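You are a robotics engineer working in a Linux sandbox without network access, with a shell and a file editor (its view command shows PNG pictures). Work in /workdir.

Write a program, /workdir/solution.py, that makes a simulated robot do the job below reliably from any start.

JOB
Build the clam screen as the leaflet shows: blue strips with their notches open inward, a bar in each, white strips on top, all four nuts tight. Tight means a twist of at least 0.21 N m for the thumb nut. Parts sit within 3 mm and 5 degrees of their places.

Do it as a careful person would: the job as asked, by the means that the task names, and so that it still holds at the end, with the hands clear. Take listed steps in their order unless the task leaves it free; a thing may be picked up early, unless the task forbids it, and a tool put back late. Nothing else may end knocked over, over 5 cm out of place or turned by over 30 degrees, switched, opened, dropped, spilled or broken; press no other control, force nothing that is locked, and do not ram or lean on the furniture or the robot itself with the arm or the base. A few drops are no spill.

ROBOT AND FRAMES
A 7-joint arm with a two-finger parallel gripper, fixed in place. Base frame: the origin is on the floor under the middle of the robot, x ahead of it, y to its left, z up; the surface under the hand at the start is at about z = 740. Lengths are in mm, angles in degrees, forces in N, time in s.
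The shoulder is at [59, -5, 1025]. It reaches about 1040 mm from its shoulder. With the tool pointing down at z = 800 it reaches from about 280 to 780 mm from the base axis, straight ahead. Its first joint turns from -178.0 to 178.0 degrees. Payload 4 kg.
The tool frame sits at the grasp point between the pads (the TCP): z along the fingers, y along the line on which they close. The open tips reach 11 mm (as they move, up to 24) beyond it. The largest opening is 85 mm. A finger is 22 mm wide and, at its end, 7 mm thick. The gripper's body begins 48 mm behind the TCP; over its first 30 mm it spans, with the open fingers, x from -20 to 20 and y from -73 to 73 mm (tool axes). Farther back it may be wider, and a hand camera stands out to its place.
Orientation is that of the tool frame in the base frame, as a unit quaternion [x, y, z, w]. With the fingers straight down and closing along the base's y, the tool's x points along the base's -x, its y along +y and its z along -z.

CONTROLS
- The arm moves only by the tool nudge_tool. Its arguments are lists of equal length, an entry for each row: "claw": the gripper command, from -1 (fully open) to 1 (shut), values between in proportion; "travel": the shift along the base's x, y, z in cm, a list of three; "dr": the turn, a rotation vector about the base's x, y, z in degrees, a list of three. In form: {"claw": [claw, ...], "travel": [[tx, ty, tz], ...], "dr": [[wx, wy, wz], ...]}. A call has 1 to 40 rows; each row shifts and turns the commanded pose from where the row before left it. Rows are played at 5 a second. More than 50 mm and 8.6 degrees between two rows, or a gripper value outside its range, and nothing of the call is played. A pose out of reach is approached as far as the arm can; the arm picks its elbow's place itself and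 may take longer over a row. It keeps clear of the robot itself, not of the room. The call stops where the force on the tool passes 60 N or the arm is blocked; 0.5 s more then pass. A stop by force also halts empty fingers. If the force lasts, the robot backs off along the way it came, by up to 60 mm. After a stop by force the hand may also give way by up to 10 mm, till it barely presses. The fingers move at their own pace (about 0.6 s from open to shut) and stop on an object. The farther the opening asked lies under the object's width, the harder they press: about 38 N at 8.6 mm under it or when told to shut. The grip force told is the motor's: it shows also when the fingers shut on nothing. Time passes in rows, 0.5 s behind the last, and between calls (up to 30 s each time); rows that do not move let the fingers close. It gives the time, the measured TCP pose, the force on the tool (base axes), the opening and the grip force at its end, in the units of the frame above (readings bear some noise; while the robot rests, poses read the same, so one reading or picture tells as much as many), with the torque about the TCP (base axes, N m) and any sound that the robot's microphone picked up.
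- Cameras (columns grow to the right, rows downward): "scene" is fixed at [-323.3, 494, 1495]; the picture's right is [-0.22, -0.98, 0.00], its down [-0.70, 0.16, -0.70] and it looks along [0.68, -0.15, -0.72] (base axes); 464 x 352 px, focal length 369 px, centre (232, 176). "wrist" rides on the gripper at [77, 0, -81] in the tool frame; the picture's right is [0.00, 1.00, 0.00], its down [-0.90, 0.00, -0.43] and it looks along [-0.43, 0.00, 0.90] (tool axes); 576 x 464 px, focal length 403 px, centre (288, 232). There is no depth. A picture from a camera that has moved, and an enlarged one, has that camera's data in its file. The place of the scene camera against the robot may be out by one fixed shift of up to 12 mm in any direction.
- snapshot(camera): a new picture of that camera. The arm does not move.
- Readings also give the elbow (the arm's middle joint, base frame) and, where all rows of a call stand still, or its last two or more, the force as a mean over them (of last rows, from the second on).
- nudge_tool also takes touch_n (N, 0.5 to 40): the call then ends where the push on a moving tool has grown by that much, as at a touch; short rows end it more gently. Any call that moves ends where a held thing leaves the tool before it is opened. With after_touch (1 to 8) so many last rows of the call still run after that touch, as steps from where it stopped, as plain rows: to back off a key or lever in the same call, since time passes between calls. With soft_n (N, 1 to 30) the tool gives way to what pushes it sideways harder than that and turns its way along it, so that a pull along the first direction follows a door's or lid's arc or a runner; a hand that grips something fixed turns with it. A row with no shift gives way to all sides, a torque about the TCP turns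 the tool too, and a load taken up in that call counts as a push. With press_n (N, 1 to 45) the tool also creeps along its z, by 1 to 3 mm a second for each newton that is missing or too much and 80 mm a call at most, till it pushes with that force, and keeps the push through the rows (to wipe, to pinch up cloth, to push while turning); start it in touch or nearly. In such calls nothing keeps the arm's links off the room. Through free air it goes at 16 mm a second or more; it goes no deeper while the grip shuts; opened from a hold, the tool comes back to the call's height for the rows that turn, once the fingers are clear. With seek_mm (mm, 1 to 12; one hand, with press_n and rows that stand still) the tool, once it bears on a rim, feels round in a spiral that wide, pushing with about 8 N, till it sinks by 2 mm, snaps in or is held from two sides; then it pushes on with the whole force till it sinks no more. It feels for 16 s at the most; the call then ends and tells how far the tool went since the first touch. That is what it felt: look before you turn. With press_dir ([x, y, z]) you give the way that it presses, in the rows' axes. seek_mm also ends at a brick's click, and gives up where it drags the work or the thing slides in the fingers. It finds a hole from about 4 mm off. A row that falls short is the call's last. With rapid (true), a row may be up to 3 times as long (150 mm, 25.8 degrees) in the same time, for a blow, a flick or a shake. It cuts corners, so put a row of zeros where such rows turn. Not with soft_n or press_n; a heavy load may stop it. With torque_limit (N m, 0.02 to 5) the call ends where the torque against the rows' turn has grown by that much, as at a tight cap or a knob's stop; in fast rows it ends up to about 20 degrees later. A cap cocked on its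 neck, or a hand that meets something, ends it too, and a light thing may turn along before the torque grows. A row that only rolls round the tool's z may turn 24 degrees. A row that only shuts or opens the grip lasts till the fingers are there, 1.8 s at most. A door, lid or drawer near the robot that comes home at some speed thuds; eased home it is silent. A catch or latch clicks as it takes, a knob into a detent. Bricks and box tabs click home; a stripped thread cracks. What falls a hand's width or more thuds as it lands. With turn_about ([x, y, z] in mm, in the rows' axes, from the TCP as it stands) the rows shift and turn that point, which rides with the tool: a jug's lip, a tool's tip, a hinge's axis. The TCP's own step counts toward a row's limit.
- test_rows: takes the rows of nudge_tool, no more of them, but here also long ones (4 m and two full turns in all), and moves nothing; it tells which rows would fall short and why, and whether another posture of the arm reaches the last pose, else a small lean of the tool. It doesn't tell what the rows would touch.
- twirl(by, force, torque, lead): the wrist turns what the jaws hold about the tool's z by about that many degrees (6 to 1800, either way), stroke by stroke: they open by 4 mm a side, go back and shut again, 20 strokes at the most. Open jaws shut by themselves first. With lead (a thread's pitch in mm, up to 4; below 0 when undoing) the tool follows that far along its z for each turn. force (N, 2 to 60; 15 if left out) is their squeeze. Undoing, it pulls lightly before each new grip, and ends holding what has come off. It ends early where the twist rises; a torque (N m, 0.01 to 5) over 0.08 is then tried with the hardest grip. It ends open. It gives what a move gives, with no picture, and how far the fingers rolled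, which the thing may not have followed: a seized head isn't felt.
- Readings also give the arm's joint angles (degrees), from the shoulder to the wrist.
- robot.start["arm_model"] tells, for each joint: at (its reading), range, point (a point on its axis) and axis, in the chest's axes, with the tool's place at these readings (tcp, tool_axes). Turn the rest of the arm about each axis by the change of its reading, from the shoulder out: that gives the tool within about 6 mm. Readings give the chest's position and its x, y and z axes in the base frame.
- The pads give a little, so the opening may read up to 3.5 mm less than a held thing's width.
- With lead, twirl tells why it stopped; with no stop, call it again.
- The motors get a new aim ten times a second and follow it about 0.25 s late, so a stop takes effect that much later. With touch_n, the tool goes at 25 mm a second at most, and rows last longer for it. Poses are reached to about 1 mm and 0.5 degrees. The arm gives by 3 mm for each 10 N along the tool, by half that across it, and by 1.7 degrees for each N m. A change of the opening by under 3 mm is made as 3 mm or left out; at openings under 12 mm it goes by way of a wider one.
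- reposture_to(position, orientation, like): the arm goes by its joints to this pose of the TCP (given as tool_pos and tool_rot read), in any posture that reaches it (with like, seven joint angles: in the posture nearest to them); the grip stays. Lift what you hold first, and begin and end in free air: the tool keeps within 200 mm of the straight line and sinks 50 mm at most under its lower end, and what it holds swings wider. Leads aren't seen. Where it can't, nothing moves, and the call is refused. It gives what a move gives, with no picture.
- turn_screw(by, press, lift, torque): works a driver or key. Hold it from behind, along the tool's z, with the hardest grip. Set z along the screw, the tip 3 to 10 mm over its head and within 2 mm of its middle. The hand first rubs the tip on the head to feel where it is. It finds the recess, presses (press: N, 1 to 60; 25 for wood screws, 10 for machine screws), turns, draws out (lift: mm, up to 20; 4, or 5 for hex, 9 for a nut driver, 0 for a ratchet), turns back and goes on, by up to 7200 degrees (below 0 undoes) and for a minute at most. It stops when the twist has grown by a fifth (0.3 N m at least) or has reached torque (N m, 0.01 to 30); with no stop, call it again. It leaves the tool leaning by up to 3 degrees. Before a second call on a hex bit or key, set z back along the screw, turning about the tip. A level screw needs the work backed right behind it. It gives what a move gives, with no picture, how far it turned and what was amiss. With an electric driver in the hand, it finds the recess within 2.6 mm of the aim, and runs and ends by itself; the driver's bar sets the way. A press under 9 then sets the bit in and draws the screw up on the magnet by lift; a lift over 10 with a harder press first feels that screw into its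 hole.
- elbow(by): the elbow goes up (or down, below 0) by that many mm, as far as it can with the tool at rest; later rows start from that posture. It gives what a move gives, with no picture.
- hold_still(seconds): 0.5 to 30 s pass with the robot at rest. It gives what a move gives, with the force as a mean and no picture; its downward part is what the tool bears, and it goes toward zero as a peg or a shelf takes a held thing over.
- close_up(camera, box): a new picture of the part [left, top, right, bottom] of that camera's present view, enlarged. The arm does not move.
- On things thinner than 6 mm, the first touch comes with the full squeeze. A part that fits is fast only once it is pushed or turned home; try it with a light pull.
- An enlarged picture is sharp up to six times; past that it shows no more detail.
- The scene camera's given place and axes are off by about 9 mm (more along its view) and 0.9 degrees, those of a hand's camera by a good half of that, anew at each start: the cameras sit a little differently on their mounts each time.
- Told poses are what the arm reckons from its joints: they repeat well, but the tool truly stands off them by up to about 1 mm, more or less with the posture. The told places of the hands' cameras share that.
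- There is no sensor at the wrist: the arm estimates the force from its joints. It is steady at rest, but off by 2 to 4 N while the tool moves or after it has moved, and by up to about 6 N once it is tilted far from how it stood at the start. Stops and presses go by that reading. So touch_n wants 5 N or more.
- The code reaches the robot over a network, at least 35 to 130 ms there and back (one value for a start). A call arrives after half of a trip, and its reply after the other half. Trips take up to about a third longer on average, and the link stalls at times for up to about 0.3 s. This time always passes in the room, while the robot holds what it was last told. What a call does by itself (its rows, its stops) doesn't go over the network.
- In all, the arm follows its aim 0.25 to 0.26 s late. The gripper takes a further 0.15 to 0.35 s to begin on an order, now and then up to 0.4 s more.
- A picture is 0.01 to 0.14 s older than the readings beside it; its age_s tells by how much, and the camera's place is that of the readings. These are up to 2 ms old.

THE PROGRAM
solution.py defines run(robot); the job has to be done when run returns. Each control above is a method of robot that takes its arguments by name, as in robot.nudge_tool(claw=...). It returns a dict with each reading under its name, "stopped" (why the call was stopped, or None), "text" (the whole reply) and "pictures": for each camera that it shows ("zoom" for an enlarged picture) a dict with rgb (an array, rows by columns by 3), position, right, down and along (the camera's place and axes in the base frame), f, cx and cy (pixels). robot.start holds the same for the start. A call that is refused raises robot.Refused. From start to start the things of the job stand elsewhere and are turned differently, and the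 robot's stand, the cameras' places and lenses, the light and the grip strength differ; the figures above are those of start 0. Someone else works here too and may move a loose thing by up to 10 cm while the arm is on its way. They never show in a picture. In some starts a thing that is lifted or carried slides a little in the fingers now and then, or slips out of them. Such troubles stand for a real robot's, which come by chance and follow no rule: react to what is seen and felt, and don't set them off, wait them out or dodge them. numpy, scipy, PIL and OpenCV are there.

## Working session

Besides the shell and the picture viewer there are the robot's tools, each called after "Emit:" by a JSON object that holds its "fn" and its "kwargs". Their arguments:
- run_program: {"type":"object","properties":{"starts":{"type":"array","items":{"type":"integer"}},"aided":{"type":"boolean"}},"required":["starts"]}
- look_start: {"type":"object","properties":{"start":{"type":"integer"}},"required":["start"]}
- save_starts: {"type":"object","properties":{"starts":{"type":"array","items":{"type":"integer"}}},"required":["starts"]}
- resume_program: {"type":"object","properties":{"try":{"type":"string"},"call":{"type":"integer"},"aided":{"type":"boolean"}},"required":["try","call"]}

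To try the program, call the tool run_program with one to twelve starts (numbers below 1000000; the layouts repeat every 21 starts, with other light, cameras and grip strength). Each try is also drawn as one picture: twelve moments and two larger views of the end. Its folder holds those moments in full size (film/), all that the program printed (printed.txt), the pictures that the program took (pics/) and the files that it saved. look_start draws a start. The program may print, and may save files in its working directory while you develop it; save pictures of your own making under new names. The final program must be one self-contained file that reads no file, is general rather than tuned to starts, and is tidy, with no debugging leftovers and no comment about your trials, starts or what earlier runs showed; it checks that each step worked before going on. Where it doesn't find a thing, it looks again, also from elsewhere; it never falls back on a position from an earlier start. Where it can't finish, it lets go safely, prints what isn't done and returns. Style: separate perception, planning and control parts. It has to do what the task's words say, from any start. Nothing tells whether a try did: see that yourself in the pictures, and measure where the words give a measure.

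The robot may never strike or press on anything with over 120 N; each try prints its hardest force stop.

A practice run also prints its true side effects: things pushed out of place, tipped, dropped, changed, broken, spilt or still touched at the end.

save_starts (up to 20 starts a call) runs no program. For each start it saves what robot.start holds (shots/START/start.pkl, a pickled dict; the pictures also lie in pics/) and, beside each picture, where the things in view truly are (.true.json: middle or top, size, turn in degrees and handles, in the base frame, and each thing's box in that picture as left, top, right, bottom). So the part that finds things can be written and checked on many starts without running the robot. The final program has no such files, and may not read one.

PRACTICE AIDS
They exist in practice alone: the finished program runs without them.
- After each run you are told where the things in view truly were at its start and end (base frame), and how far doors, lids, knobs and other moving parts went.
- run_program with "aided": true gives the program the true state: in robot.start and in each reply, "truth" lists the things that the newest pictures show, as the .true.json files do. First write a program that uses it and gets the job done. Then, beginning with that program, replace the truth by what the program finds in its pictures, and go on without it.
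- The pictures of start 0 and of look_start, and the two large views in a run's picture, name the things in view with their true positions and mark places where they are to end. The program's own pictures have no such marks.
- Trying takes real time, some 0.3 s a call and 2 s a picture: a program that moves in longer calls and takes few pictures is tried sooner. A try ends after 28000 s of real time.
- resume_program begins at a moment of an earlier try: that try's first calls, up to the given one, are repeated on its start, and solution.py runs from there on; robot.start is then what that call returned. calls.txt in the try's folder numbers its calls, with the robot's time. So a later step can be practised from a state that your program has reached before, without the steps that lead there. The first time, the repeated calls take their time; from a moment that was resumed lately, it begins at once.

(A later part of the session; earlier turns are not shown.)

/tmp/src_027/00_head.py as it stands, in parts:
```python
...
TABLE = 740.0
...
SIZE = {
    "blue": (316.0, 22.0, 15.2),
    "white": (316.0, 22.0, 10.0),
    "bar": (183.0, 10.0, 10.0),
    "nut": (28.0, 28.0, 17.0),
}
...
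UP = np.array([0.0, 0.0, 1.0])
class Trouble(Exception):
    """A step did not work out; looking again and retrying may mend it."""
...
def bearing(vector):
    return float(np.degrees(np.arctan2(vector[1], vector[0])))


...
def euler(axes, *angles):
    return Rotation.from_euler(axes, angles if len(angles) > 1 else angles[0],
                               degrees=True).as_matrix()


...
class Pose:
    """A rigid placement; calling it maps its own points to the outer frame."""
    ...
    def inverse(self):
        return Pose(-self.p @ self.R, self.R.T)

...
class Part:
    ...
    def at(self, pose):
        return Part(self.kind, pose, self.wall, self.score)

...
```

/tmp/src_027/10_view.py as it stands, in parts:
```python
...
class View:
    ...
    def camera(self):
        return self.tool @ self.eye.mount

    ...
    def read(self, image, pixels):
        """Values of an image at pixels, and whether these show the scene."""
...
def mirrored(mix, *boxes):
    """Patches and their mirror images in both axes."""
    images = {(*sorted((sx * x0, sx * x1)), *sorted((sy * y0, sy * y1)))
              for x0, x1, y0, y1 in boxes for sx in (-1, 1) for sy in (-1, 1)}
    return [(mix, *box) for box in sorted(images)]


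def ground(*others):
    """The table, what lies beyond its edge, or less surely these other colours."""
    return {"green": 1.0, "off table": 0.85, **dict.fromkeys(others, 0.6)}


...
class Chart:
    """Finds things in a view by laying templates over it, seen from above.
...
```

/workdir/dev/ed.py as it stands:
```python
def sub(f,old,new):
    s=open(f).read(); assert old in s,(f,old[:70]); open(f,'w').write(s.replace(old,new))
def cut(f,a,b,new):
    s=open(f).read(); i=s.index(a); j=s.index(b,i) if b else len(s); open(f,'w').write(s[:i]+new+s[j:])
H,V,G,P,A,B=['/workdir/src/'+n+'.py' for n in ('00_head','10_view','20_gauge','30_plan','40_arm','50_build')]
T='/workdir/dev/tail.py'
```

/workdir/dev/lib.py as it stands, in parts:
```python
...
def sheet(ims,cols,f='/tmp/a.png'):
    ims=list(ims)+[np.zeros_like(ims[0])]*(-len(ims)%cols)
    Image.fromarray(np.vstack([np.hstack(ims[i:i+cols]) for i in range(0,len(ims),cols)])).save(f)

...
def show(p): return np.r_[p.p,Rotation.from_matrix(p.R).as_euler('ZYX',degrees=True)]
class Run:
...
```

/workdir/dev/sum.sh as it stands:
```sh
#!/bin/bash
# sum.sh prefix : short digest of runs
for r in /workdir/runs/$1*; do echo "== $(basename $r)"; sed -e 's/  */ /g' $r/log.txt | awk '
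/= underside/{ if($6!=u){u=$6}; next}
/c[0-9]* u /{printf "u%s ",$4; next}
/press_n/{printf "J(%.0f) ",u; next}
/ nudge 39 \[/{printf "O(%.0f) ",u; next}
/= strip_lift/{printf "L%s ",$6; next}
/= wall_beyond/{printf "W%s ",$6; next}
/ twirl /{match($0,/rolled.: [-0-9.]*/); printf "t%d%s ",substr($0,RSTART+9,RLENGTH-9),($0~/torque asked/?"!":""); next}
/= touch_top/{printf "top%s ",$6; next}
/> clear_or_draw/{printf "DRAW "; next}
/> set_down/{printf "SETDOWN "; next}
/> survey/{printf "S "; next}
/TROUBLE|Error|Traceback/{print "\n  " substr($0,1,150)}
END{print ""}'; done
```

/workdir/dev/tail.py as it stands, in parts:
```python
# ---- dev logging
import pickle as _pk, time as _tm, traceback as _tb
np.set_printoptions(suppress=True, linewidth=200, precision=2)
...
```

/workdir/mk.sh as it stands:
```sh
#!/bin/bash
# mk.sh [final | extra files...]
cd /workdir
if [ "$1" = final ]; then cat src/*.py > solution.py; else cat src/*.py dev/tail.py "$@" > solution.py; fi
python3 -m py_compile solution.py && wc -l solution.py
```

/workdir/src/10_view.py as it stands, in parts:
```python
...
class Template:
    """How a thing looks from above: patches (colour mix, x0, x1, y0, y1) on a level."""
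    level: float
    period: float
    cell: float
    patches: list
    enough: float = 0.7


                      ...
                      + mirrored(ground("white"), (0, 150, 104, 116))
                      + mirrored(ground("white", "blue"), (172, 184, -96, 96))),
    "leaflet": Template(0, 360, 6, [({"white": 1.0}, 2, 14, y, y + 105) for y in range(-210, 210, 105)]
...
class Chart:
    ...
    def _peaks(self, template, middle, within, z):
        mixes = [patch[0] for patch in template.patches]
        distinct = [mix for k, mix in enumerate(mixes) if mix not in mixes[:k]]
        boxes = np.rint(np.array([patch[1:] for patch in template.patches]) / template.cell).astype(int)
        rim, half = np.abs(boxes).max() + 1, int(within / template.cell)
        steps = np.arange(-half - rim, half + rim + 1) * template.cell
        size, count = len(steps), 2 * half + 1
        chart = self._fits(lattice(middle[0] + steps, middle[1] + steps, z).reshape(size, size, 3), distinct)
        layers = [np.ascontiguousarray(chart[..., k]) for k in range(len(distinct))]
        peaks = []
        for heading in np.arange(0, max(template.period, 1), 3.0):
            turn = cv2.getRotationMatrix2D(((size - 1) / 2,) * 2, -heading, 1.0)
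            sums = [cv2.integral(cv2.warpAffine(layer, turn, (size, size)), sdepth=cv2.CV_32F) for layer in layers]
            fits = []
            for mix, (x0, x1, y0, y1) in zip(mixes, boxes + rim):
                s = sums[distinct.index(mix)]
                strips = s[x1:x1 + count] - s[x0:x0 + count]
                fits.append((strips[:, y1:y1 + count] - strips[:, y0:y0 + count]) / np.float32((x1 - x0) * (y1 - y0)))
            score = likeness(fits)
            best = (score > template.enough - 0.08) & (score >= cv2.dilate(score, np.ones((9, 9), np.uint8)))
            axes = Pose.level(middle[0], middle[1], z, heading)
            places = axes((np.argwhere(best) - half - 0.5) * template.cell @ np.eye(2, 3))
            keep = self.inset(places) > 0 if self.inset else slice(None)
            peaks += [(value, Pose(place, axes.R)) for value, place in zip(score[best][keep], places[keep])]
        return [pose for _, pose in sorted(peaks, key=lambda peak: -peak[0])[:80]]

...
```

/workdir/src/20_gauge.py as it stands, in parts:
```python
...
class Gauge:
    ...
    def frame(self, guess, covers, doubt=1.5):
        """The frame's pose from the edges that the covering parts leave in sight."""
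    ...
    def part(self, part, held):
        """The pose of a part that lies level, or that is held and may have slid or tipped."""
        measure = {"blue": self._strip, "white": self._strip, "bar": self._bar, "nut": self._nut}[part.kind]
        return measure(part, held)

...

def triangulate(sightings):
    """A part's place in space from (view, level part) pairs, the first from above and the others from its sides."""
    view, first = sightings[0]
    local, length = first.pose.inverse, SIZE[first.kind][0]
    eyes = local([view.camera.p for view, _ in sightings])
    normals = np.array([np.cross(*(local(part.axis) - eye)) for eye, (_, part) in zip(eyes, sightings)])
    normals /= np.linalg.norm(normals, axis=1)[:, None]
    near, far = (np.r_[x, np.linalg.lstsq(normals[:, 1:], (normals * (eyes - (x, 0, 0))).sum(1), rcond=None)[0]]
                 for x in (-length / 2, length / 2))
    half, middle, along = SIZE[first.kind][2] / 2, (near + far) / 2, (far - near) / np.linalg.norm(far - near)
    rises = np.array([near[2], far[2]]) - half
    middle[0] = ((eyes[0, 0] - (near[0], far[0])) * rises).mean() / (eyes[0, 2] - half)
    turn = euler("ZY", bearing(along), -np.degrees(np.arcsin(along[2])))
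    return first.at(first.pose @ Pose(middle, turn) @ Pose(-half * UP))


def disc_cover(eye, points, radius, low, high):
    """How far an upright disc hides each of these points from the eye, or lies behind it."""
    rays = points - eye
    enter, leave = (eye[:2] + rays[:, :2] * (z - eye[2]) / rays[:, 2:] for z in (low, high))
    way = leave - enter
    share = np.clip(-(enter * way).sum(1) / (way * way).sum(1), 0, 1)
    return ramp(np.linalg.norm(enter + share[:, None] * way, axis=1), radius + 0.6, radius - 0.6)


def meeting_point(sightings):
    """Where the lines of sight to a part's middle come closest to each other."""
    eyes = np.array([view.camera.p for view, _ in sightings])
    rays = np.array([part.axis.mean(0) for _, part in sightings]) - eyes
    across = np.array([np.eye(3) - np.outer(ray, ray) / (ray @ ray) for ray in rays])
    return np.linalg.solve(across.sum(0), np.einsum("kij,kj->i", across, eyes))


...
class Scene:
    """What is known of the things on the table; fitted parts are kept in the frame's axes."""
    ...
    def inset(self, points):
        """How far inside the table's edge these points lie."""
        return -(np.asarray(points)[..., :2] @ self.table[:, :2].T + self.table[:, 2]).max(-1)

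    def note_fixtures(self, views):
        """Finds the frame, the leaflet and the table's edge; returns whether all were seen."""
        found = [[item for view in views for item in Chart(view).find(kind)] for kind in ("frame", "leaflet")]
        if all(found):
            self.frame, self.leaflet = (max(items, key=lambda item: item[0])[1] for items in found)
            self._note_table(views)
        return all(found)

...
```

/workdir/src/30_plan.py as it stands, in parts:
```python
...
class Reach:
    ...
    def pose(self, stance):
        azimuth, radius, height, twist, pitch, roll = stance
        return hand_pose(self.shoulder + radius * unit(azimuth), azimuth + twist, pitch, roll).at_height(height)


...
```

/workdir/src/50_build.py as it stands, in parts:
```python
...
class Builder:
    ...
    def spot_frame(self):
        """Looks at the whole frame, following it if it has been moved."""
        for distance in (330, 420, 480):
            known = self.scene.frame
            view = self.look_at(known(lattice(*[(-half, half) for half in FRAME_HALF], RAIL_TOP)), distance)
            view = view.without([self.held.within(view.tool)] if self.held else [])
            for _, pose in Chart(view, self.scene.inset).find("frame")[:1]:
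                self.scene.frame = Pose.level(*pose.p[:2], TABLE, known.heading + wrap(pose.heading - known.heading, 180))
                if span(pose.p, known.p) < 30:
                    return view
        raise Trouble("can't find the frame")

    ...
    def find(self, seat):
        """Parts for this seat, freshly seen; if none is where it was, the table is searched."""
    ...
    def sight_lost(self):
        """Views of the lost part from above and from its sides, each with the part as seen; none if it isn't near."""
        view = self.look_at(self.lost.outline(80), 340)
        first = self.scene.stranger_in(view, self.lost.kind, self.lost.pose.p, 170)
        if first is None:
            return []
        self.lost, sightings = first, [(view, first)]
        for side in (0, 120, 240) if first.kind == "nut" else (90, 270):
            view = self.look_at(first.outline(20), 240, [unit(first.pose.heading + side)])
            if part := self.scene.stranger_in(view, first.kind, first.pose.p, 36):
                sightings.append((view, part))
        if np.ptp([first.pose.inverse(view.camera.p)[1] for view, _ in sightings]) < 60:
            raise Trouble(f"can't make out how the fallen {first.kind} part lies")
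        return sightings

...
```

```bash
cd /workdir && python3 - <<'E'
exec(open('dev/ed.py').read())
cut(G,'def triangulate(','def disc_cover','''ON_TABLE = 0.03  # weight of the guess that a fallen part lies on the table, against that of one line of sight


def triangulate(sightings):
    """A part's place in space from (view, level part) pairs, the first from above and the others from its sides."""
    view, first = sightings[0]
    local, length, half = first.pose.inverse, SIZE[first.kind][0], SIZE[first.kind][2] / 2
    eyes = local([view.camera.p for view, _ in sightings])
    normals = np.array([np.cross(*(local(part.axis) - eye)) for eye, (_, part) in zip(eyes, sightings)])
    normals = np.vstack([normals / np.linalg.norm(normals, axis=1)[:, None], ON_TABLE * UP])
    anchors = np.vstack([eyes, local((0, 0, TABLE + half))])
    near, far = (np.r_[x, np.linalg.lstsq(normals[:, 1:], (normals * (anchors - (x, 0, 0))).sum(1), rcond=None)[0]]
                 for x in (-length / 2, length / 2))
    middle, along = (near + far) / 2, (far - near) / np.linalg.norm(far - near)
    rises = np.array([near[2], far[2]]) - half
    middle[0] = ((eyes[0, 0] - (near[0], far[0])) * rises).mean() / (eyes[0, 2] - half)
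    turn = euler("ZY", bearing(along), -np.degrees(np.arcsin(along[2])))
    return first.at(first.pose @ Pose(middle, turn) @ Pose(-half * UP))


''')
sub(G,'''    across = np.array([np.eye(3) - np.outer(ray, ray) / (ray @ ray) for ray in rays])
    return np.linalg.solve(across.sum(0), np.einsum("kij,kj->i", across, eyes))
''','''    across = [np.eye(3) - np.outer(ray, ray) / (ray @ ray) for ray in rays] + [ON_TABLE ** 2 * np.outer(UP, UP)]
    return np.linalg.solve(sum(across), sum(block @ anchor for block, anchor in zip(across, [*eyes, TABLE * UP])))
''')
sub(B,'''        if np.ptp([first.pose.inverse(view.camera.p)[1] for view, _ in sightings]) < 60:
            raise Trouble(f"can't make out how the fallen {first.kind} part lies")
''','')
sub(T,'import pickle as _pk,','import warnings; warnings.simplefilter("ignore")\nimport pickle as _pk,')
E
python3 dev/t_lie.py 028_start48 027_start48| cut -c1-90;  python3 dev/t_lie.py 024 | head -9 | cut -c1-70; ./mk.sh
```

```text
027_start48 43 white [822. 273. 749.] [13.  5.] tilt 2 flat [0.0, 0.2, 0.7] 71 1
027_start48 47 white [853. 198. 750.] [ 9. 10.] tilt 0 flat [0.0, 0.7, 0.6] 182 1
028_start48 44 white [848. 241. 752.] [12. 12.] tilt 0 flat [0.0, 0.1, 0.7] 118 1
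028_start48 50 white [846. 241. 750.] [10. 10.] tilt 0 flat [0.0, 0.5, 0.9] 153 1
028_start48 66 white [879. 179. 750.] [10. 10.] tilt 0 flat [0.0, 0.8, 1.0] 124 1
028_start48 79 nut [335. 379. 749.] [9. 9.] tilt 0 flat [0.0, 0.3, None, None] 90 4
028_start48 90 nut [ 82. 664. 749.] [9. 9.] tilt 180 - [None, None, None, None] 119 4
028_start48 94 nut [675. 183. 753.] [27. -1.] tilt 90 - [None, None, None, None] 197 5
028_start48 98 nut [681. 176. 748.] [8. 8.] tilt 0 flat [0.0, 0.7, 0.0, 1.2] 199 5
028_start48 137 nut [333. 383. 749.] [9. 9.] tilt 180 - [None, None, None] 113 4
028_start48 142 nut [333. 382. 749.] [9. 9.] tilt 180 - [None, None, None] 191 4
028_start48 146 nut [652. 131. 753.] [27. -1.] tilt 90 - [None, None, None, None] 135 5
028_start48 150 nut [656. 110. 752.] [26. -2.] tilt 90 - [None, None, None, None] 191 5
028_start48 154 nut [648. 130. 747.] [7. 7.] tilt 0 flat [0.0, 1.0, 0.0, 1.1] 191 5
028_start48 161 nut [621. 249. 747.] [7. 7.] tilt 0 flat [0.0, 0.1, 2.2, 0.8] 170 5
024_start22 21 blue [590. 200. 773.] [ 8. 58.] tilt 9 - [0.0, None, No
024_start22 33 blue [100. 491. 747.] [7. 7.] tilt 0 flat [0.0, 2.0, 2.
024_start22 45 bar [472. 441. 778.] [39. 38.] tilt 0 - [None, None, No
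024_start22 55 bar [369. 512. 747.] [6. 7.] tilt 0 flat [None, None, N
024_start22 65 bar [175. 538. 746.] [6. 6.] tilt 0 flat [0.0, 4.2, 1.5
024_start22 75 bar [336. 606. 751.] [ 6. 16.] tilt 3 - [None, None, No
024_start22 85 bar [354. 613. 752.] [12. 12.] tilt 0 - [0.0, 0.2, 0.2]
024_start22 89 bar [354. 614. 752.] [11. 12.] tilt 0 - [0.0, 0.7, 0.6]
024_start22 99 bar [301. 679. 760.] [20. 19.] tilt 0 - [None, None, No
2125 solution.py
```

Emit:
{"fn": "run_program", "kwargs": {"starts": [210,234,257,282,304,326]}}

```text
start 210: the program ran to its end; ended at 1391 s after 353 calls; force stops 0; side effects: none; picture: runs/029_start210/film.png
truly, at the start (base frame, mm): screen frame middle [435.0, 371.0, 769.0], turned -48.0 degrees; steel bar middle [112.0, 705.0, 750.0], turned -34.0 degrees; steel bar middle [135.0, 685.0, 750.0], turned -34.0 degrees; steel bar middle [161.0, 669.0, 750.0], turned -34.0 degrees; steel bar middle [188.0, 655.0, 750.0], turned -34.0 degrees; steel bar middle [213.0, 639.0, 750.0], turned -34.0 degrees; steel bar middle [236.0, 620.0, 750.0], turned -34.0 degrees; steel bar middle [259.0, 601.0, 750.0], turned -34.0 degrees; steel bar middle [285.0, 585.0, 750.0], turned -34.0 degrees; notched strip middle [618.0, 240.0, 748.0], turned 43.0 degrees; clamp strip middle [831.0, 216.0, 745.0], turned -130.0 degrees; notched strip middle [661.0, 154.0, 748.0], turned 51.0 degrees; clamp strip middle [760.0, -23.0, 745.0], turned 24.0 degrees; thumb nut middle [297.0, 253.0, 748.0], turned -73.0 degrees; thumb nut middle [352.0, 210.0, 748.0], turned 87.0 degrees; thumb nut middle [147.0, 496.0, 748.0], turned -32.0 degrees
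truly, at the end (base frame, mm): screen frame middle [435.0, 368.0, 769.0], turned -48.0 degrees; steel bar middle [383.0, 426.0, 770.0], turned -47.0 degrees; steel bar middle [362.0, 449.0, 770.0], turned -48.0 degrees; steel bar middle [404.0, 404.0, 770.0], turned -47.0 degrees; steel bar middle [446.0, 358.0, 770.0], turned -47.0 degrees; steel bar middle [424.0, 381.0, 770.0], turned -48.0 degrees; steel bar middle [487.0, 312.0, 770.0], turned -47.0 degrees; steel bar middle [466.0, 335.0, 770.0], turned -48.0 degrees; steel bar middle [508.0, 289.0, 770.0], turned -48.0 degrees; notched strip middle [371.0, 311.0, 768.0], turned 132.0 degrees; clamp strip middle [498.0, 426.0, 780.0], turned 132.0 degrees; notched strip middle [498.0, 426.0, 768.0], turned -48.0 degrees; clamp strip middle [373.0, 311.0, 780.0], turned -48.0 degrees; thumb nut middle [469.0, 205.0, 794.0], turned -153.0 degrees; thumb nut middle [594.0, 320.0, 794.0], turned 81.0 degrees; thumb nut middle [276.0, 416.0, 794.0], turned -64.0 degrees
troubles: 1

start 234: the program ran to its end; ended at 1350 s after 346 calls; force stops 0; side effects: none; picture: runs/029_start234/film.png
truly, at the start (base frame, mm): screen frame middle [367.0, 364.0, 769.0], turned -49.0 degrees; steel bar middle [83.0, 676.0, 750.0], turned -34.0 degrees; steel bar middle [106.0, 657.0, 750.0], turned -34.0 degrees; steel bar middle [132.0, 641.0, 750.0], turned -34.0 degrees; steel bar middle [159.0, 627.0, 750.0], turned -34.0 degrees; steel bar middle [184.0, 611.0, 750.0], turned -34.0 degrees; steel bar middle [207.0, 592.0, 750.0], turned -34.0 degrees; steel bar middle [231.0, 573.0, 750.0], turned -34.0 degrees; steel bar middle [257.0, 558.0, 750.0], turned -34.0 degrees; notched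 strip middle [586.0, 190.0, 748.0], turned 46.0 degrees; clamp strip middle [710.0, 171.0, 745.0], turned 44.0 degrees; notched strip middle [583.0, 119.0, 748.0], turned 42.0 degrees; clamp strip middle [687.0, -12.0, 745.0], turned -154.0 degrees; thumb nut middle [28.0, 456.0, 748.0], turned 66.0 degrees; thumb nut middle [313.0, 159.0, 748.0], turned 98.0 degrees; thumb nut middle [380.0, 144.0, 748.0], turned -147.0 degrees
truly, at the end (base frame, mm): screen frame middle [365.0, 364.0, 769.0], turned -49.0 degrees; steel bar middle [293.0, 445.0, 770.0], turned -48.0 degrees; steel bar middle [354.0, 375.0, 770.0], turned -48.0 degrees; steel bar middle [314.0, 422.0, 770.0], turned -48.0 degrees; steel bar middle [395.0, 329.0, 770.0], turned -48.0 degrees; steel bar middle [334.0, 398.0, 770.0], turned -48.0 degrees; steel bar middle [436.0, 282.0, 770.0], turned -48.0 degrees; steel bar middle [374.0, 352.0, 770.0], turned -48.0 degrees; steel bar middle [416.0, 305.0, 770.0], turned -48.0 degrees; notched strip middle [301.0, 307.0, 768.0], turned 131.0 degrees; clamp strip middle [428.0, 420.0, 780.0], turned 131.0 degrees; notched strip middle [428.0, 421.0, 768.0], turned -48.0 degrees; clamp strip middle [301.0, 307.0, 780.0], turned -49.0 degrees; thumb nut middle [207.0, 415.0, 794.0], turned 32.0 degrees; thumb nut middle [396.0, 201.0, 794.0], turned -154.0 degrees; thumb nut middle [523.0, 313.0, 794.0], turned -104.0 degrees
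troubles: 0

start 257: the program ran to its end; ended at 1646 s after 452 calls; force stops 0; side effects: none; picture: runs/029_start257/film.png
truly, at the start (base frame, mm): screen frame middle [421.0, 483.0, 769.0], turned -35.0 degrees; steel bar middle [37.0, 735.0, 750.0], turned -16.0 degrees; steel bar middle [65.0, 724.0, 750.0], turned -16.0 degrees; steel bar middle [94.0, 717.0, 750.0], turned -16.0 degrees; steel bar middle [124.0, 712.0, 750.0], turned -16.0 degrees; steel bar middle [153.0, 704.0, 750.0], turned -16.0 degrees; steel bar middle [181.0, 693.0, 750.0], turned -16.0 degrees; steel bar middle [209.0, 682.0, 750.0], turned -16.0 degrees; steel bar middle [238.0, 676.0, 750.0], turned -16.0 degrees; notched strip middle [527.0, 264.0, 748.0], turned 46.0 degrees; clamp strip middle [594.0, 177.0, 745.0], turned 44.0 degrees; notched strip middle [541.0, 204.0, 748.0], turned 43.0 degrees; clamp strip middle [660.0, 57.0, 745.0], turned -116.0 degrees; thumb nut middle [351.0, 260.0, 748.0], turned 152.0 degrees; thumb nut middle [251.0, 303.0, 748.0], turned 0.0 degrees; thumb nut middle [340.0, 334.0, 748.0], turned -124.0 degrees
truly, at the end (base frame, mm): screen frame middle [423.0, 454.0, 769.0], turned -36.0 degrees; steel bar middle [385.0, 482.0, 770.0], turned -36.0 degrees; steel bar middle [360.0, 499.0, 770.0], turned -36.0 degrees; steel bar middle [410.0, 464.0, 770.0], turned -36.0 degrees; steel bar middle [436.0, 446.0, 770.0], turned -36.0 degrees; steel bar middle [461.0, 428.0, 770.0], turned -36.0 degrees; steel bar middle [486.0, 410.0, 770.0], turned -36.0 degrees; steel bar middle [512.0, 392.0, 770.0], turned -36.0 degrees; steel bar middle [335.0, 518.0, 770.0], turned -36.0 degrees; clamp strip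 middle [373.0, 385.0, 780.0], turned -36.0 degrees; notched strip middle [373.0, 385.0, 768.0], turned 144.0 degrees; clamp strip middle [472.0, 523.0, 780.0], turned -36.0 degrees; thumb nut middle [490.0, 302.0, 794.0], turned -74.0 degrees; thumb nut middle [258.0, 468.0, 794.0], turned -161.0 degrees; thumb nut middle [357.0, 607.0, 794.0], turned -77.0 degrees; bar rack middle [141.0, 706.0, 746.0], turned -16.0 degrees
troubles: 6

start 282: the program ran to its end; ended at 1323 s after 341 calls; force stops 0; side effects: none; picture: runs/029_start282/film.png
truly, at the start (base frame, mm): screen frame middle [439.0, 386.0, 769.0], turned -130.0 degrees; steel bar middle [113.0, 683.0, 750.0], turned -34.0 degrees; steel bar middle [136.0, 664.0, 750.0], turned -34.0 degrees; steel bar middle [161.0, 648.0, 750.0], turned -34.0 degrees; steel bar middle [188.0, 634.0, 750.0], turned -34.0 degrees; steel bar middle [213.0, 617.0, 750.0], turned -34.0 degrees; steel bar middle [236.0, 598.0, 750.0], turned -34.0 degrees; steel bar middle [259.0, 579.0, 750.0], turned -34.0 degrees; steel bar middle [285.0, 563.0, 750.0], turned -34.0 degrees; notched strip middle [602.0, 284.0, 748.0], turned 54.0 degrees; clamp strip middle [660.0, 116.0, 745.0], turned 48.0 degrees; notched strip middle [632.0, 171.0, 748.0], turned 45.0 degrees; clamp strip middle [765.0, 38.0, 745.0], turned -145.0 degrees; thumb nut middle [147.0, 485.0, 748.0], turned -91.0 degrees; thumb nut middle [496.0, 108.0, 748.0], turned -113.0 degrees; thumb nut middle [184.0, 413.0, 748.0], turned -154.0 degrees
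truly, at the end (base frame, mm): screen frame middle [440.0, 387.0, 769.0], turned -129.0 degrees; steel bar middle [470.0, 423.0, 770.0], turned -130.0 degrees; steel bar middle [450.0, 399.0, 770.0], turned -130.0 degrees; steel bar middle [431.0, 374.0, 770.0], turned -129.0 degrees; steel bar middle [411.0, 351.0, 770.0], turned -130.0 degrees; steel bar middle [391.0, 327.0, 770.0], turned -129.0 degrees; steel bar middle [371.0, 303.0, 770.0], turned -130.0 degrees; notched strip middle [374.0, 441.0, 768.0], turned 50.0 degrees; clamp strip middle [375.0, 441.0, 780.0], turned 51.0 degrees; clamp strip middle [505.0, 332.0, 780.0], turned 51.0 degrees; thumb nut middle [283.0, 330.0, 794.0], turned -138.0 degrees; thumb nut middle [415.0, 222.0, 794.0], turned -110.0 degrees; thumb nut middle [465.0, 551.0, 794.0], turned 179.0 degrees
troubles: 0

start 304: the program ran to its end; ended at 75 s after 45 calls; force stops 0; side effects: none; picture: runs/029_start304/film.png
truly, at the start (base frame, mm): screen frame middle [388.0, 371.0, 769.0], turned -47.0 degrees; steel bar middle [83.0, 682.0, 750.0], turned -23.0 degrees; steel bar middle [109.0, 668.0, 750.0], turned -23.0 degrees; steel bar middle [137.0, 657.0, 750.0], turned -23.0 degrees; steel bar middle [166.0, 648.0, 750.0], turned -23.0 degrees; steel bar middle [194.0, 637.0, 750.0], turned -23.0 degrees; steel bar middle [220.0, 622.0, 750.0], turned -23.0 degrees; steel bar middle [247.0, 608.0, 750.0], turned -23.0 degrees; steel bar middle [275.0, 598.0, 750.0], turned -23.0 degrees; notched strip middle [499.0, 195.0, 748.0], turned 47.0 degrees; clamp strip middle [572.0, 97.0, 745.0], turned 38.0 degrees; notched strip middle [509.0, 133.0, 748.0], turned 47.0 degrees;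 clamp strip middle [725.0, 31.0, 745.0], turned 57.0 degrees; thumb nut middle [212.0, 329.0, 748.0], turned -146.0 degrees; thumb nut middle [151.0, 440.0, 748.0], turned 177.0 degrees; thumb nut middle [348.0, 206.0, 748.0], turned 77.0 degrees
truly, at the end (base frame, mm): screen frame middle [388.0, 371.0, 769.0], turned -47.0 degrees; steel bar middle [83.0, 682.0, 750.0], turned -23.0 degrees; steel bar middle [109.0, 668.0, 750.0], turned -23.0 degrees; steel bar middle [137.0, 657.0, 750.0], turned -23.0 degrees; steel bar middle [166.0, 648.0, 750.0], turned -23.0 degrees; steel bar middle [194.0, 637.0, 750.0], turned -23.0 degrees; steel bar middle [220.0, 622.0, 750.0], turned -23.0 degrees; steel bar middle [247.0, 608.0, 750.0], turned -23.0 degrees; steel bar middle [275.0, 598.0, 750.0], turned -23.0 degrees; notched strip middle [499.0, 195.0, 748.0], turned 47.0 degrees; clamp strip middle [572.0, 97.0, 745.0], turned 38.0 degrees; notched strip middle [509.0, 133.0, 748.0], turned 47.0 degrees; clamp strip middle [725.0, 31.0, 745.0], turned 57.0 degrees; thumb nut middle [212.0, 329.0, 748.0], turned -146.0 degrees; thumb nut middle [151.0, 440.0, 748.0], turned 177.0 degrees; thumb nut middle [348.0, 206.0, 748.0], turned 77.0 degrees
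Not finished: the frame looks different from view to view. Still to fit: blue, blue, bar, bar, bar, bar, bar, bar, bar, bar, white, white, nut, nut, nut, nut.
troubles: 4

start 326: the program ran to its end; ended at 1417 s after 347 calls; force stops 0; side effects: none; picture: runs/029_start326/film.png
truly, at the start (base frame, mm): screen frame middle [412.0, 419.0, 769.0], turned -41.0 degrees; steel bar middle [124.0, 764.0, 750.0], turned -42.0 degrees; steel bar middle [144.0, 742.0, 750.0], turned -42.0 degrees; steel bar middle [167.0, 722.0, 750.0], turned -42.0 degrees; steel bar middle [192.0, 705.0, 750.0], turned -42.0 degrees; steel bar middle [214.0, 685.0, 750.0], turned -42.0 degrees; steel bar middle [234.0, 663.0, 750.0], turned -42.0 degrees; steel bar middle [255.0, 641.0, 750.0], turned -42.0 degrees; steel bar middle [278.0, 622.0, 750.0], turned -42.0 degrees; notched strip middle [574.0, 271.0, 748.0], turned 45.0 degrees; clamp strip middle [662.0, 152.0, 745.0], turned 46.0 degrees; notched strip middle [572.0, 183.0, 748.0], turned 50.0 degrees; clamp strip middle [733.0, 85.0, 745.0], turned 45.0 degrees; thumb nut middle [117.0, 564.0, 748.0], turned 89.0 degrees; thumb nut middle [234.0, 378.0, 748.0], turned 150.0 degrees; thumb nut middle [366.0, 227.0, 748.0], turned -167.0 degrees
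truly, at the end (base frame, mm): screen frame middle [412.0, 418.0, 769.0], turned -42.0 degrees; steel bar middle [330.0, 490.0, 770.0], turned 138.0 degrees; steel bar middle [355.0, 470.0, 770.0], turned 138.0 degrees; steel bar middle [377.0, 449.0, 770.0], turned 138.0 degrees; steel bar middle [401.0, 429.0, 770.0], turned -42.0 degrees; steel bar middle [423.0, 408.0, 770.0], turned -42.0 degrees; steel bar middle [447.0, 387.0, 770.0], turned -42.0 degrees; steel bar middle [470.0, 367.0, 770.0], turned -42.0 degrees; steel bar middle [493.0, 346.0, 770.0], turned -42.0 degrees; notched strip middle [355.0, 355.0, 768.0], turned 139.0 degrees; clamp strip middle [355.0, 355.0, 780.0], turned 138.0 degrees; notched strip middle [469.0, 482.0, 768.0], turned -42.0 degrees; clamp strip middle [469.0, 482.0, 780.0], turned -42.0 degrees; thumb nut middle [249.0, 449.0, 794.0], turned 54.0 degrees; thumb nut middle [575.0, 387.0, 794.0], turned 117.0 degrees; thumb nut middle [463.0, 260.0, 794.0], turned -169.0 degrees
troubles: 0
```

```bash
cd /workdir; dev/sum.sh 029; grep -E 'calibrate|mount|TROUBLE' runs/029_start304/log.txt | sed -e 's/  */ /g' | cut -c1-140 | head -24; python3 - <<'E'
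exec(open('/workdir/dev/lib.py').read())
R=Run('029_start304'); print(len(R.files)); sheet([R.view(k).rgb.astype(np.uint8) for k in (12,13,14,15)],2)
E
```

```text
== 029_start210
S O(50) u19.8 L1.17 O(50) u19.6 L0.78 u25.6 W3.75 u25.3 W3.50 
   228.3 c117 !! TROUBLE line_up pic39 the part slipped out of the fingers
u25.0 W3.75 u25.3 W3.25 u24.9 W3.50 u24.7 W3.25 u25.6 W3.50 u25.1 W3.25 O(49) u34.9 L1.24 O(49) O(39) u34.6 L0.77 u51.5 t940 t720 t515! u51.0 t910 t720 t552! u51.1 t920 t900 t372! J(56) u50.1 t880 t900 t398! 
== 029_start234
S O(50) u19.9 L0.64 O(50) O(34) u20.0 L0.23 u25.1 W3.50 u25.4 W3.75 u26.2 W4.00 u24.9 W3.25 u24.8 W4.00 u24.7 W3.75 u24.5 W4.00 u25.6 W3.75 O(49) u35.0 L2.15 top0.80 top0.70 O(49) O(35) u34.9 L1.62 u51.4 t920 t720 t515! u51.5 t920 t720 t540! u51.2 t950 t720 t502! u51.0 t910 t720 t540! 
== 029_start257
S O(48) u18.5 L1.17 O(49) u20.2 L0.37 
   185.6 c88 !! TROUBLE line_up pic31 the part slipped out of the fingers
O(19) SETDOWN J(29) 
   284.1 c124 !! TROUBLE seat_bar pic41 the bar didn't drop into its notches
SETDOWN 
   337.3 c143 !! TROUBLE line_up pic47 the part slipped out of the fingers

   361.3 c155 !! TROUBLE part pic53 no bar end where it should be
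u25.5 W3.50 u25.5 W4.25 u25.5 W4.00 u25.8 W4.00 u25.7 W4.25 u25.2 W4.50 u26.2 W4.00 u24.7 W4.25 O(49) O(40) u35.1 L2.29 top-0.20 top-0.10 O(50) u34.2 L1.89 u51.7 t910 t900 t362! J(57) u50.1 t900 t890 t383! J(57) 
   1184.1 c398 !! TROUBLE seat_nut pic110 the nut didn't find the stud
J(56) u51.3 t900 t900 t373! J(56) 
   1430.6 c429 !! TROUBLE seat_nut pic116 the nut didn't find the stud
J(57) u50.8 t880 t900 t373! 
== 029_start282
S O(50) O(40) u19.4 L1.64 O(50) u19.3 L0.82 u25.7 W4.25 u25.7 W4.25 u26.7 W4.00 J(27) u27.0 W3.25 u25.5 W4.00 u25.0 W4.00 u26.5 W4.25 u25.9 W4.00 O(49) O(38) u34.4 L1.37 O(49) O(34) u35.0 L0.66 u51.0 t890 t890 t412! u51.5 t920 t900 t336! u51.2 t930 t900 t320! u50.4 t980 t900 t310! 
== 029_start304
S 
   55.9 c31 !! TROUBLE calibrate pic14 the frame looks different from view to view

   61.5 c35 !! TROUBLE calibrate pic16 the frame looks different from view to view

   66.9 c39 !! TROUBLE calibrate pic18 the frame looks different from view to view

   72.1 c43 !! TROUBLE calibrate pic20 the frame looks different from view to view

== 029_start326
S O(49) u18.8 L0.34 O(49) O(40) O(34) u19.6 L0.75 u25.4 W3.50 u25.3 W4.00 u24.7 W4.00 u25.3 W3.50 u25.6 W4.00 u25.5 W4.25 u24.5 W3.25 u25.7 W4.00 O(49) O(40) O(36) u35.0 L2.21 top0.70 top0.70 O(49) O(37) u34.3 L1.63 u51.1 t931 t910 t582! J(57) u50.7 t910 t900 t374! u51.7 t940 t900 t336! J(58) u51.0 t850 t900 t464! 
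 40.5 c25 > calibrate
 55.9 c31 !! TROUBLE calibrate pic14 the frame looks different from view to view
 55.9 c31 > calibrate
 61.5 c35 !! TROUBLE calibrate pic16 the frame looks different from view to view
 61.5 c35 > calibrate
 66.9 c39 !! TROUBLE calibrate pic18 the frame looks different from view to view
 66.9 c39 > calibrate
 72.1 c43 !! TROUBLE calibrate pic20 the frame looks different from view to view
20
```

View /tmp/a.png

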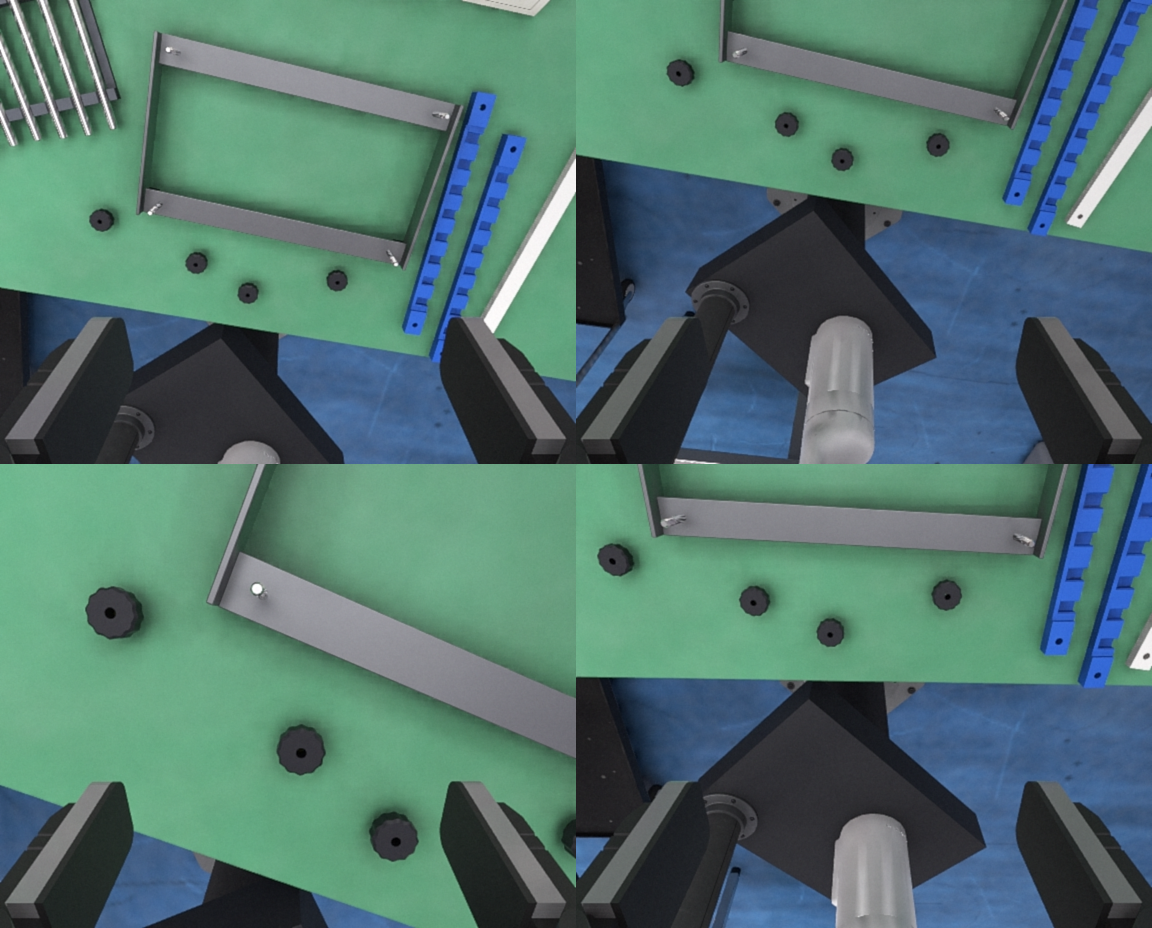

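```bash
cd /workdir && python3 - <<'E'
exec(open('/workdir/dev/lib.py').read())
R=Run('029_start304'); V=[R.view(k) for k in range(1,12)]
for k,v in enumerate(V):
    print(k+1,[(round(s,2),show(p)[[0,1,3]].round()) for s,p in Chart(v).find('frame')],[(round(s,2),show(p)[[0,1,3]].round()) for s,p in Chart(v).find('leaflet')])
sc=Scene(); sc.note_fixtures(V)
for k in (12,13,15):
    v=R.view(k); print(k,[(round(s,2),show(p)[[0,1,3]].round()) for s,p in Chart(v,sc.inset).find('frame')])
E
```

```text
1 [] []
2 [] [(0.76, array([531., 510.,  45.]))]
3 [(0.76, array([392., 368., 133.]))] [(0.99, array([535., 503.,  45.])), (0.7, array([436., 854., -15.]))]
4 [] []
5 [] []
6 [] []
7 [] []
8 [] []
9 [(0.89, array([387., 378., 133.]))] []
10 [(0.82, array([392., 372., 134.]))] []
11 [] []
12 [(0.87, array([270., 251., 134.])), (0.76, array([417., 344., 133.]))]
13 [(0.93, array([267., 257., 134.]))]
15 [(0.93, array([257., 266., 133.]))]
```

```bash
cd /workdir && python3 - <<'E'
exec(open('dev/ed.py').read())
sub(V,'''    enough: float = 0.7
''','''    enough: float = 0.7  # the least score that counts
    inset: float = 0.0   # how far inside the table's edge its middle has to be
''')
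sub(V,'''+ mirrored(ground("white", "blue"), (172, 184, -96, 96))),''','''+ mirrored(ground("white", "blue"), (172, 184, -96, 96)), inset=75),''')
sub(V,'keep = self.inset(places) > 0 if','keep = self.inset(places) > template.inset if')
sub(B,'''        for distance in (330, 420, 480):
            known = self.scene.frame''','''        for distance, within in ((330, 120), (420, 200), (480, 400)):
            known = self.scene.frame''')
sub(B,'.find("frame")[:1]:','.find("frame", known.p, within)[:1]:')
exec(open('/workdir/dev/lib.py').read())
R=Run('029_start304'); V=[R.view(k) for k in range(1,12)]
sc=Scene(); sc.note_fixtures(V)
for k in (12,13,15):
    v=R.view(k); print(k,[(round(s,2),show(p)[[0,1,3]].round()) for s,p in Chart(v,sc.inset).find('frame',sc.frame.p,120)], [(round(s,2),show(p)[[0,1,3]].round()) for s,p in Chart(v,sc.inset).find('frame',sc.frame.p,400)])
E
awk '$1>170 && $1<365' runs/029_start257/log.txt | sed -e 's/  */ /g' -e 's/ 0\. 0\. *\]/]/g' -e "s/{'touch_n': \([0-9.]*\)}/T\1/" -e 's/stopped in row \([0-9]*\): the force on the tool changed.*/TOUCH\1/' -e 's/ q \[[^]]*\]//' | grep -v 'spot_frame\|find_frame\|> fit\|recover\|stranger_in\|> let_go\|> look_for\|> find \|> pick\|sight_lost' | cut -c1-150
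```

```text
12 [(0.85, array([389., 374., 134.]))] [(0.85, array([389., 374., 134.]))]
13 [] []
15 [] []
 173.8 c80 . nudge 14 [270.3, 628.0, 954.9] F [0.1, -0.2, -2.3] w 85.2 
 173.8 c81 = grasp pic30 [bar[237.86 676.22 745. 74.25]w0,pick[14.41 0. 21.8 ][-0. 7. 0.] o20]
 173.8 c81 > close_on pick[14.41 0. 21.8 ][-0. 7. 0.] o20
 177.2 c82 . nudge 11 [241.4, 688.1, 792.3] F [-0.1, -2.6, -0.8] w 19.5 
 177.2 c83 = part pic31 [238.74 675.03 745. 74.33 0. -0. ]
 179.1 c84 . nudge 5 T8.0 [243.3, 689.4, 769.0] F [-1.2, -2.5, 3.1] w 19.5 
 180.3 c85 . nudge 3 [243.3, 689.3, 769.0] F [-0.9, -1.3, 0.4] w 19.5 
 181.5 c86 . nudge 1 [243.1, 689.4, 769.2] F [-1.0, -1.9, 0.3] w 9.9 
 183.1 c87 . nudge 5 [243.0, 689.5, 792.7] F [-1.1, -2.9, -2.1] w 9.9 
 183.1 c87 > line_up
 185.6 c88 . nudge 15 [441.8, 557.8, 844.9] F [-2.0, -2.0, -1.2] w 0.0 stopped in row 9: the held thing left the tool; the commanded pose is now the m
 185.6 c88 !! TROUBLE line_up pic31 the part slipped out of the fingers
 189.2 c89 . nudge 11 [389.2, 431.3, 1137.0] F [-0.4, -2.3, -1.7] w 85.2 
 189.2 c90 = frame pic32 [421.04 486.03 740. 145.42]
 189.2 c90 > retrieve
 193.1 c91 . nudge 14 [240.4, 609.5, 1020.7] F [-1.7, -1.6, -2.9] w 85.2 
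 194.1 c92 . repos 0 {'position': [240.68311728566067, 609.6242433067777, 1020.8900172965859], 'like': [92.36191935578763, 59.255112771790586, 0.0, 30
 198.0 c94 . nudge 11 [413.0, 554.2, 921.8] F [-1.3, -2.3, -1.6] w 85.2 
 206.8 c96 . nudge 39 [352.3, 559.6, 964.3] F [-1.2, -1.9, -0.3] w 85.2 
 206.8 c97 = triangulate [(33, 0.84), (34, 0.82), (35, 0.71)] bar[391.58 561.25 761.87 71.94 -12.43 0. ]w0 [ 7.06 46.44] truth []
 206.8 c97 = lying_flat pic35 None
 206.8 c97 > grab bar[391.58 561.25 761.87 71.94 -12.43 0. ]w0 [390.11 556.76 783.32 71.94 -12.43 180. ] 24
 213.4 c98 . nudge 19 [389.6, 556.7, 809.8] F [0.0, -3.2, -1.9] w 24.5 
 216.0 c99 . nudge 10 T8.0 [389.9, 556.7, 782.2] F [-0.5, 0.1, -1.7] w 24.5 
 217.2 c100 . nudge 1 [389.8, 556.8, 783.1] F [0.6, -1.4, -0.6] w 9.9 
 219.1 c101 . nudge 6 [390.3, 556.5, 813.1] F [-1.4, -1.7, -3.1] w 9.9 
 219.1 c101 > set_down [421.04 486.03 740. 145.42]
 219.1 c101 = free_spot pic35 [528.4 257.6 740. 28.8]
 239.7 c102 . nudge 14 [528.3, 258.3, 787.6] F [0.4, -1.3, -1.2] w 9.9 
 242.6 c103 . nudge 10 T8.0 [527.7, 258.5, 763.3] F [-2.2, -2.7, 1.2] w 9.9 TOUCH10
 243.8 c104 . nudge 1 [527.7, 258.5, 763.3] F [-2.0, -2.6, 0.9] w 20.1 
 247.4 c105 . nudge 15 [510.1, 302.8, 1094.1] F [-0.7, -2.7, -1.3] w 85.2 
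 254.5 c107 . nudge 21 [564.0, 237.9, 945.6] F [-1.0, -1.6, -0.6] w 85.2 
 259.2 c109 . nudge 19 [524.7, 301.3, 945.3] F [-0.7, -2.4, -1.7] w 85.2 
 259.2 c110 = triangulate [(36, 0.87), (37, 0.87), (38, 0.88)] bar[526.26 257.59 738.46 29.03 0.09 0. ]w0 [3.6 3.32] truth []
 259.2 c110 = lying_flat pic38 bar[524.04 260.24 740. 29.]w0
 259.2 c110 = grasp pic38 [bar[524.04 260.24 740. 29.]w0,pick[16.12 0. 23.7 ][-0. -0. 0.] o24]
 262.1 c111 . nudge 6 [519.5, 201.5, 949.9] F [-0.8, -0.4, -1.9] w 85.2 
 262.1 c112 = grasp pic39 [bar[525.87 257.21 740. 29.]w0,pick[16.12 0. 23.7 ][-0. -0. 0.] o24]
 262.1 c112 > close_on pick[16.12 0. 23.7 ][-0. -0. 0.] o24
 265.8 c113 . nudge 13 [541.1, 265.3, 790.1] F [0.0, 0.6, -1.2] w 23.6 
 265.8 c114 = part pic40 [526.3 255.96 740. 29.19 0. -0. ]
 267.6 c115 . nudge 5 T8.0 [540.9, 263.2, 763.4] F [-0.1, -2.8, -0.8] w 23.6 
 268.9 c116 . nudge 1 [540.6, 264.5, 763.8] F [-1.0, -2.3, -1.4] w 9.9 
 270.5 c117 . nudge 5 [540.7, 264.1, 788.0] F [-0.8, -0.9, -3.1] w 9.9 
 270.5 c117 > line_up
 273.1 c118 . nudge 10 [533.0, 458.6, 833.4] F [-0.5, -2.4, -3.3] w 9.9 
 273.1 c119 = part pic41 [525.03 443.97 810.2 56.29 0.28 0.19]
 273.1 c119 = gauge_held pic41 None
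 273.1 c119 grip [16.8 1.19 23.4 ] [-0.92 -0. -0. ]
 273.1 c119 = frame pic41 [422.86 484.78 740. 145.5]
 273.1 c119 > seat_bar
 273.1 c119 > hover 39.00
 274.9 c120 . nudge 5 [520.7, 438.3, 802.3] F [-0.7, 0.2, -1.9] w 9.9 
 276.5 c121 . nudge 5 [520.4, 438.2, 802.3] F [-1.7, -1.9, -3.0] w 9.9 
 278.1 c122 . nudge 5 [521.2, 437.6, 802.0] F [-1.9, -1.4, -1.3] w 9.9 
 278.1 c122 = underside pic41 38.63
 280.1 c123 . nudge 6 T8.0 [521.5, 438.0, 792.5] F [-0.5, -1.6, -0.6] w 9.9 TOUCH6
 280.1 c123 = underside pic41 29.01
 284.1 c124 . nudge 17 {'press_n': 8, 'press_dir': [0, 0, -1]} [522.9, 439.8, 792.4] F [0.1, 0.4, 6.9] w 9.9 
 284.1 c124 = underside pic41 28.94
 284.1 c124 !! TROUBLE seat_bar pic41 the bar didn't drop into its notches
 286.9 c125 . nudge 11 [384.3, 435.9, 1049.1] F [0.0, -1.7, -3.2] w 9.9 
 286.9 c126 = frame pic42 [420.72 485.31 740. 145.42]
 286.9 c126 > set_down [420.72 485.31 740. 145.42]
 286.9 c126 = free_spot pic42 [528.4 257.6 740. 28.8]
 307.7 c127 . nudge 12 [542.1, 266.6, 789.5] F [-0.9, -0.7, -1.7] w 9.9 
 310.3 c128 . nudge 10 T8.0 [542.9, 267.3, 763.3] F [-1.9, -2.5, 3.4] w 9.9 
 312.4 c129 . nudge 1 [543.0, 267.4, 763.4] F [-0.8, -1.3, 0.1] w 20.1 
 312.4 c129 > retrieve
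 316.0 c130 . nudge 15 [527.9, 264.0, 1096.9] F [-0.8, -1.3, -2.3] w 85.2 
 320.0 c132 . nudge 6 [567.5, 238.0, 944.8] F [-0.4, -2.1, -0.8] w 85.2 
 324.5 c134 . nudge 18 [528.4, 302.2, 944.9] F [-1.0, -1.6, -1.3] w 85.2 
 324.5 c135 = triangulate [(43, 0.87), (44, 0.87), (45, 0.87)] bar[528.66 259.04 738.65 28.58 -0.14 -0. ]w0 [3.42 3.87] truth []
 324.5 c135 = lying_flat pic45 bar[531.09 258.38 740. 28.62]w0
 324.5 c135 = grasp pic45 [bar[531.09 258.38 740. 28.62]w0,pick[16.12 0. 23.7 ][-0. -0. 0.] o24]
 327.1 c136 . nudge 6 [526.9, 200.1, 949.5] F [0.3, -1.2, -2.2] w 85.2 
 327.1 c137 = grasp pic46 [bar[528.58 259.48 740. 28.62]w0,pick[16.12 0. 23.7 ][-0. -0. 0.] o24]
 327.1 c137 > close_on pick[16.12 0. 23.7 ][-0. -0. 0.] o24
 330.9 c138 . nudge 13 [544.0, 268.4, 790.0] F [-0.9, -1.4, 0.3] w 24.5 
 330.9 c139 = part pic47 [528.93 258.34 740. 28.86]
 332.7 c140 . nudge 5 T8.0 [542.5, 265.8, 763.7] F [-1.0, -2.2, 0.6] w 24.5 
 334.2 c141 . nudge 1 [543.4, 266.0, 763.9] F [-0.8, -1.4, -0.2] w 9.9 
 335.8 c142 . nudge 5 [543.2, 265.5, 788.0] F [-1.9, -1.9, -2.7] w 9.9 
 335.8 c142 > line_up
 337.3 c143 . nudge 10 [547.0, 349.8, 845.6] F [0.1, -2.8, -1.1] w 0.0 stopped in row 5: the held thing left the tool; the commanded pose is now the m
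 337.3 c143 !! TROUBLE line_up pic47 the part slipped out of the fingers
 339.7 c144 . nudge 9 [389.2, 435.3, 1055.0] F [-0.8, -2.2, 0.2] w 85.2 
 339.7 c145 = frame pic48 [420.82 485.51 740. 145.39]
 339.7 c145 > retrieve
 342.9 c146 . nudge 11 [534.5, 332.5, 1097.1] F [-1.4, -0.8, -2.7] w 85.2 
 350.1 c148 . nudge 24 [550.4, 275.5, 903.9] F [0.2, -0.5, -1.3] w 85.2 
 355.2 c150 . nudge 21 [526.8, 305.2, 903.6] F [-0.4, -1.6, -0.7] w 85.2 
 355.2 c151 = triangulate [(49, 0.86), (50, 0.88), (51, 0.87)] bar[533.99 286.18 739.67 33.]w0 [4.67 4.67] truth []
 355.2 c151 = lying_flat pic51 bar[531.71 287.78 740. 33.]w0
 355.2 c151 = grasp pic51 [bar[531.71 287.78 740. 33.]w0,pick[16.12 0. 23.7 ][-0. -0. 0.] o24]
 358.0 c152 . nudge 7 [520.7, 230.8, 950.4] F [0.7, -1.4, -0.1] w 85.2 
 358.0 c153 = grasp pic52 [bar[533.04 285.72 740. 33.12]w0,pick[16.12 0. 23.7 ][-0. -0. 0.] o24]
 358.0 c153 > close_on pick[16.12 0. 23.7 ][-0. -0. 0.] o24
 361.3 c154 . nudge 11 [547.4, 294.9, 788.9] F [-1.8, -1.8, -2.0] w 24.8 
 361.3 c155 !! TROUBLE part pic53 no bar end where it should be
 364.5 c156 . nudge 12 [383.3, 439.3, 1054.7] F [-0.2, -1.5, -2.2] w 85.2 
 364.5 c157 = frame pic54 [421.11 485.36 740. 145.41]
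 364.5 c157 = grasp pic54 [bar[208.57 682.77 745. 74.37]w0,pick[14.41 0. 21.8 ][-0. 7. 0.] o20]
```

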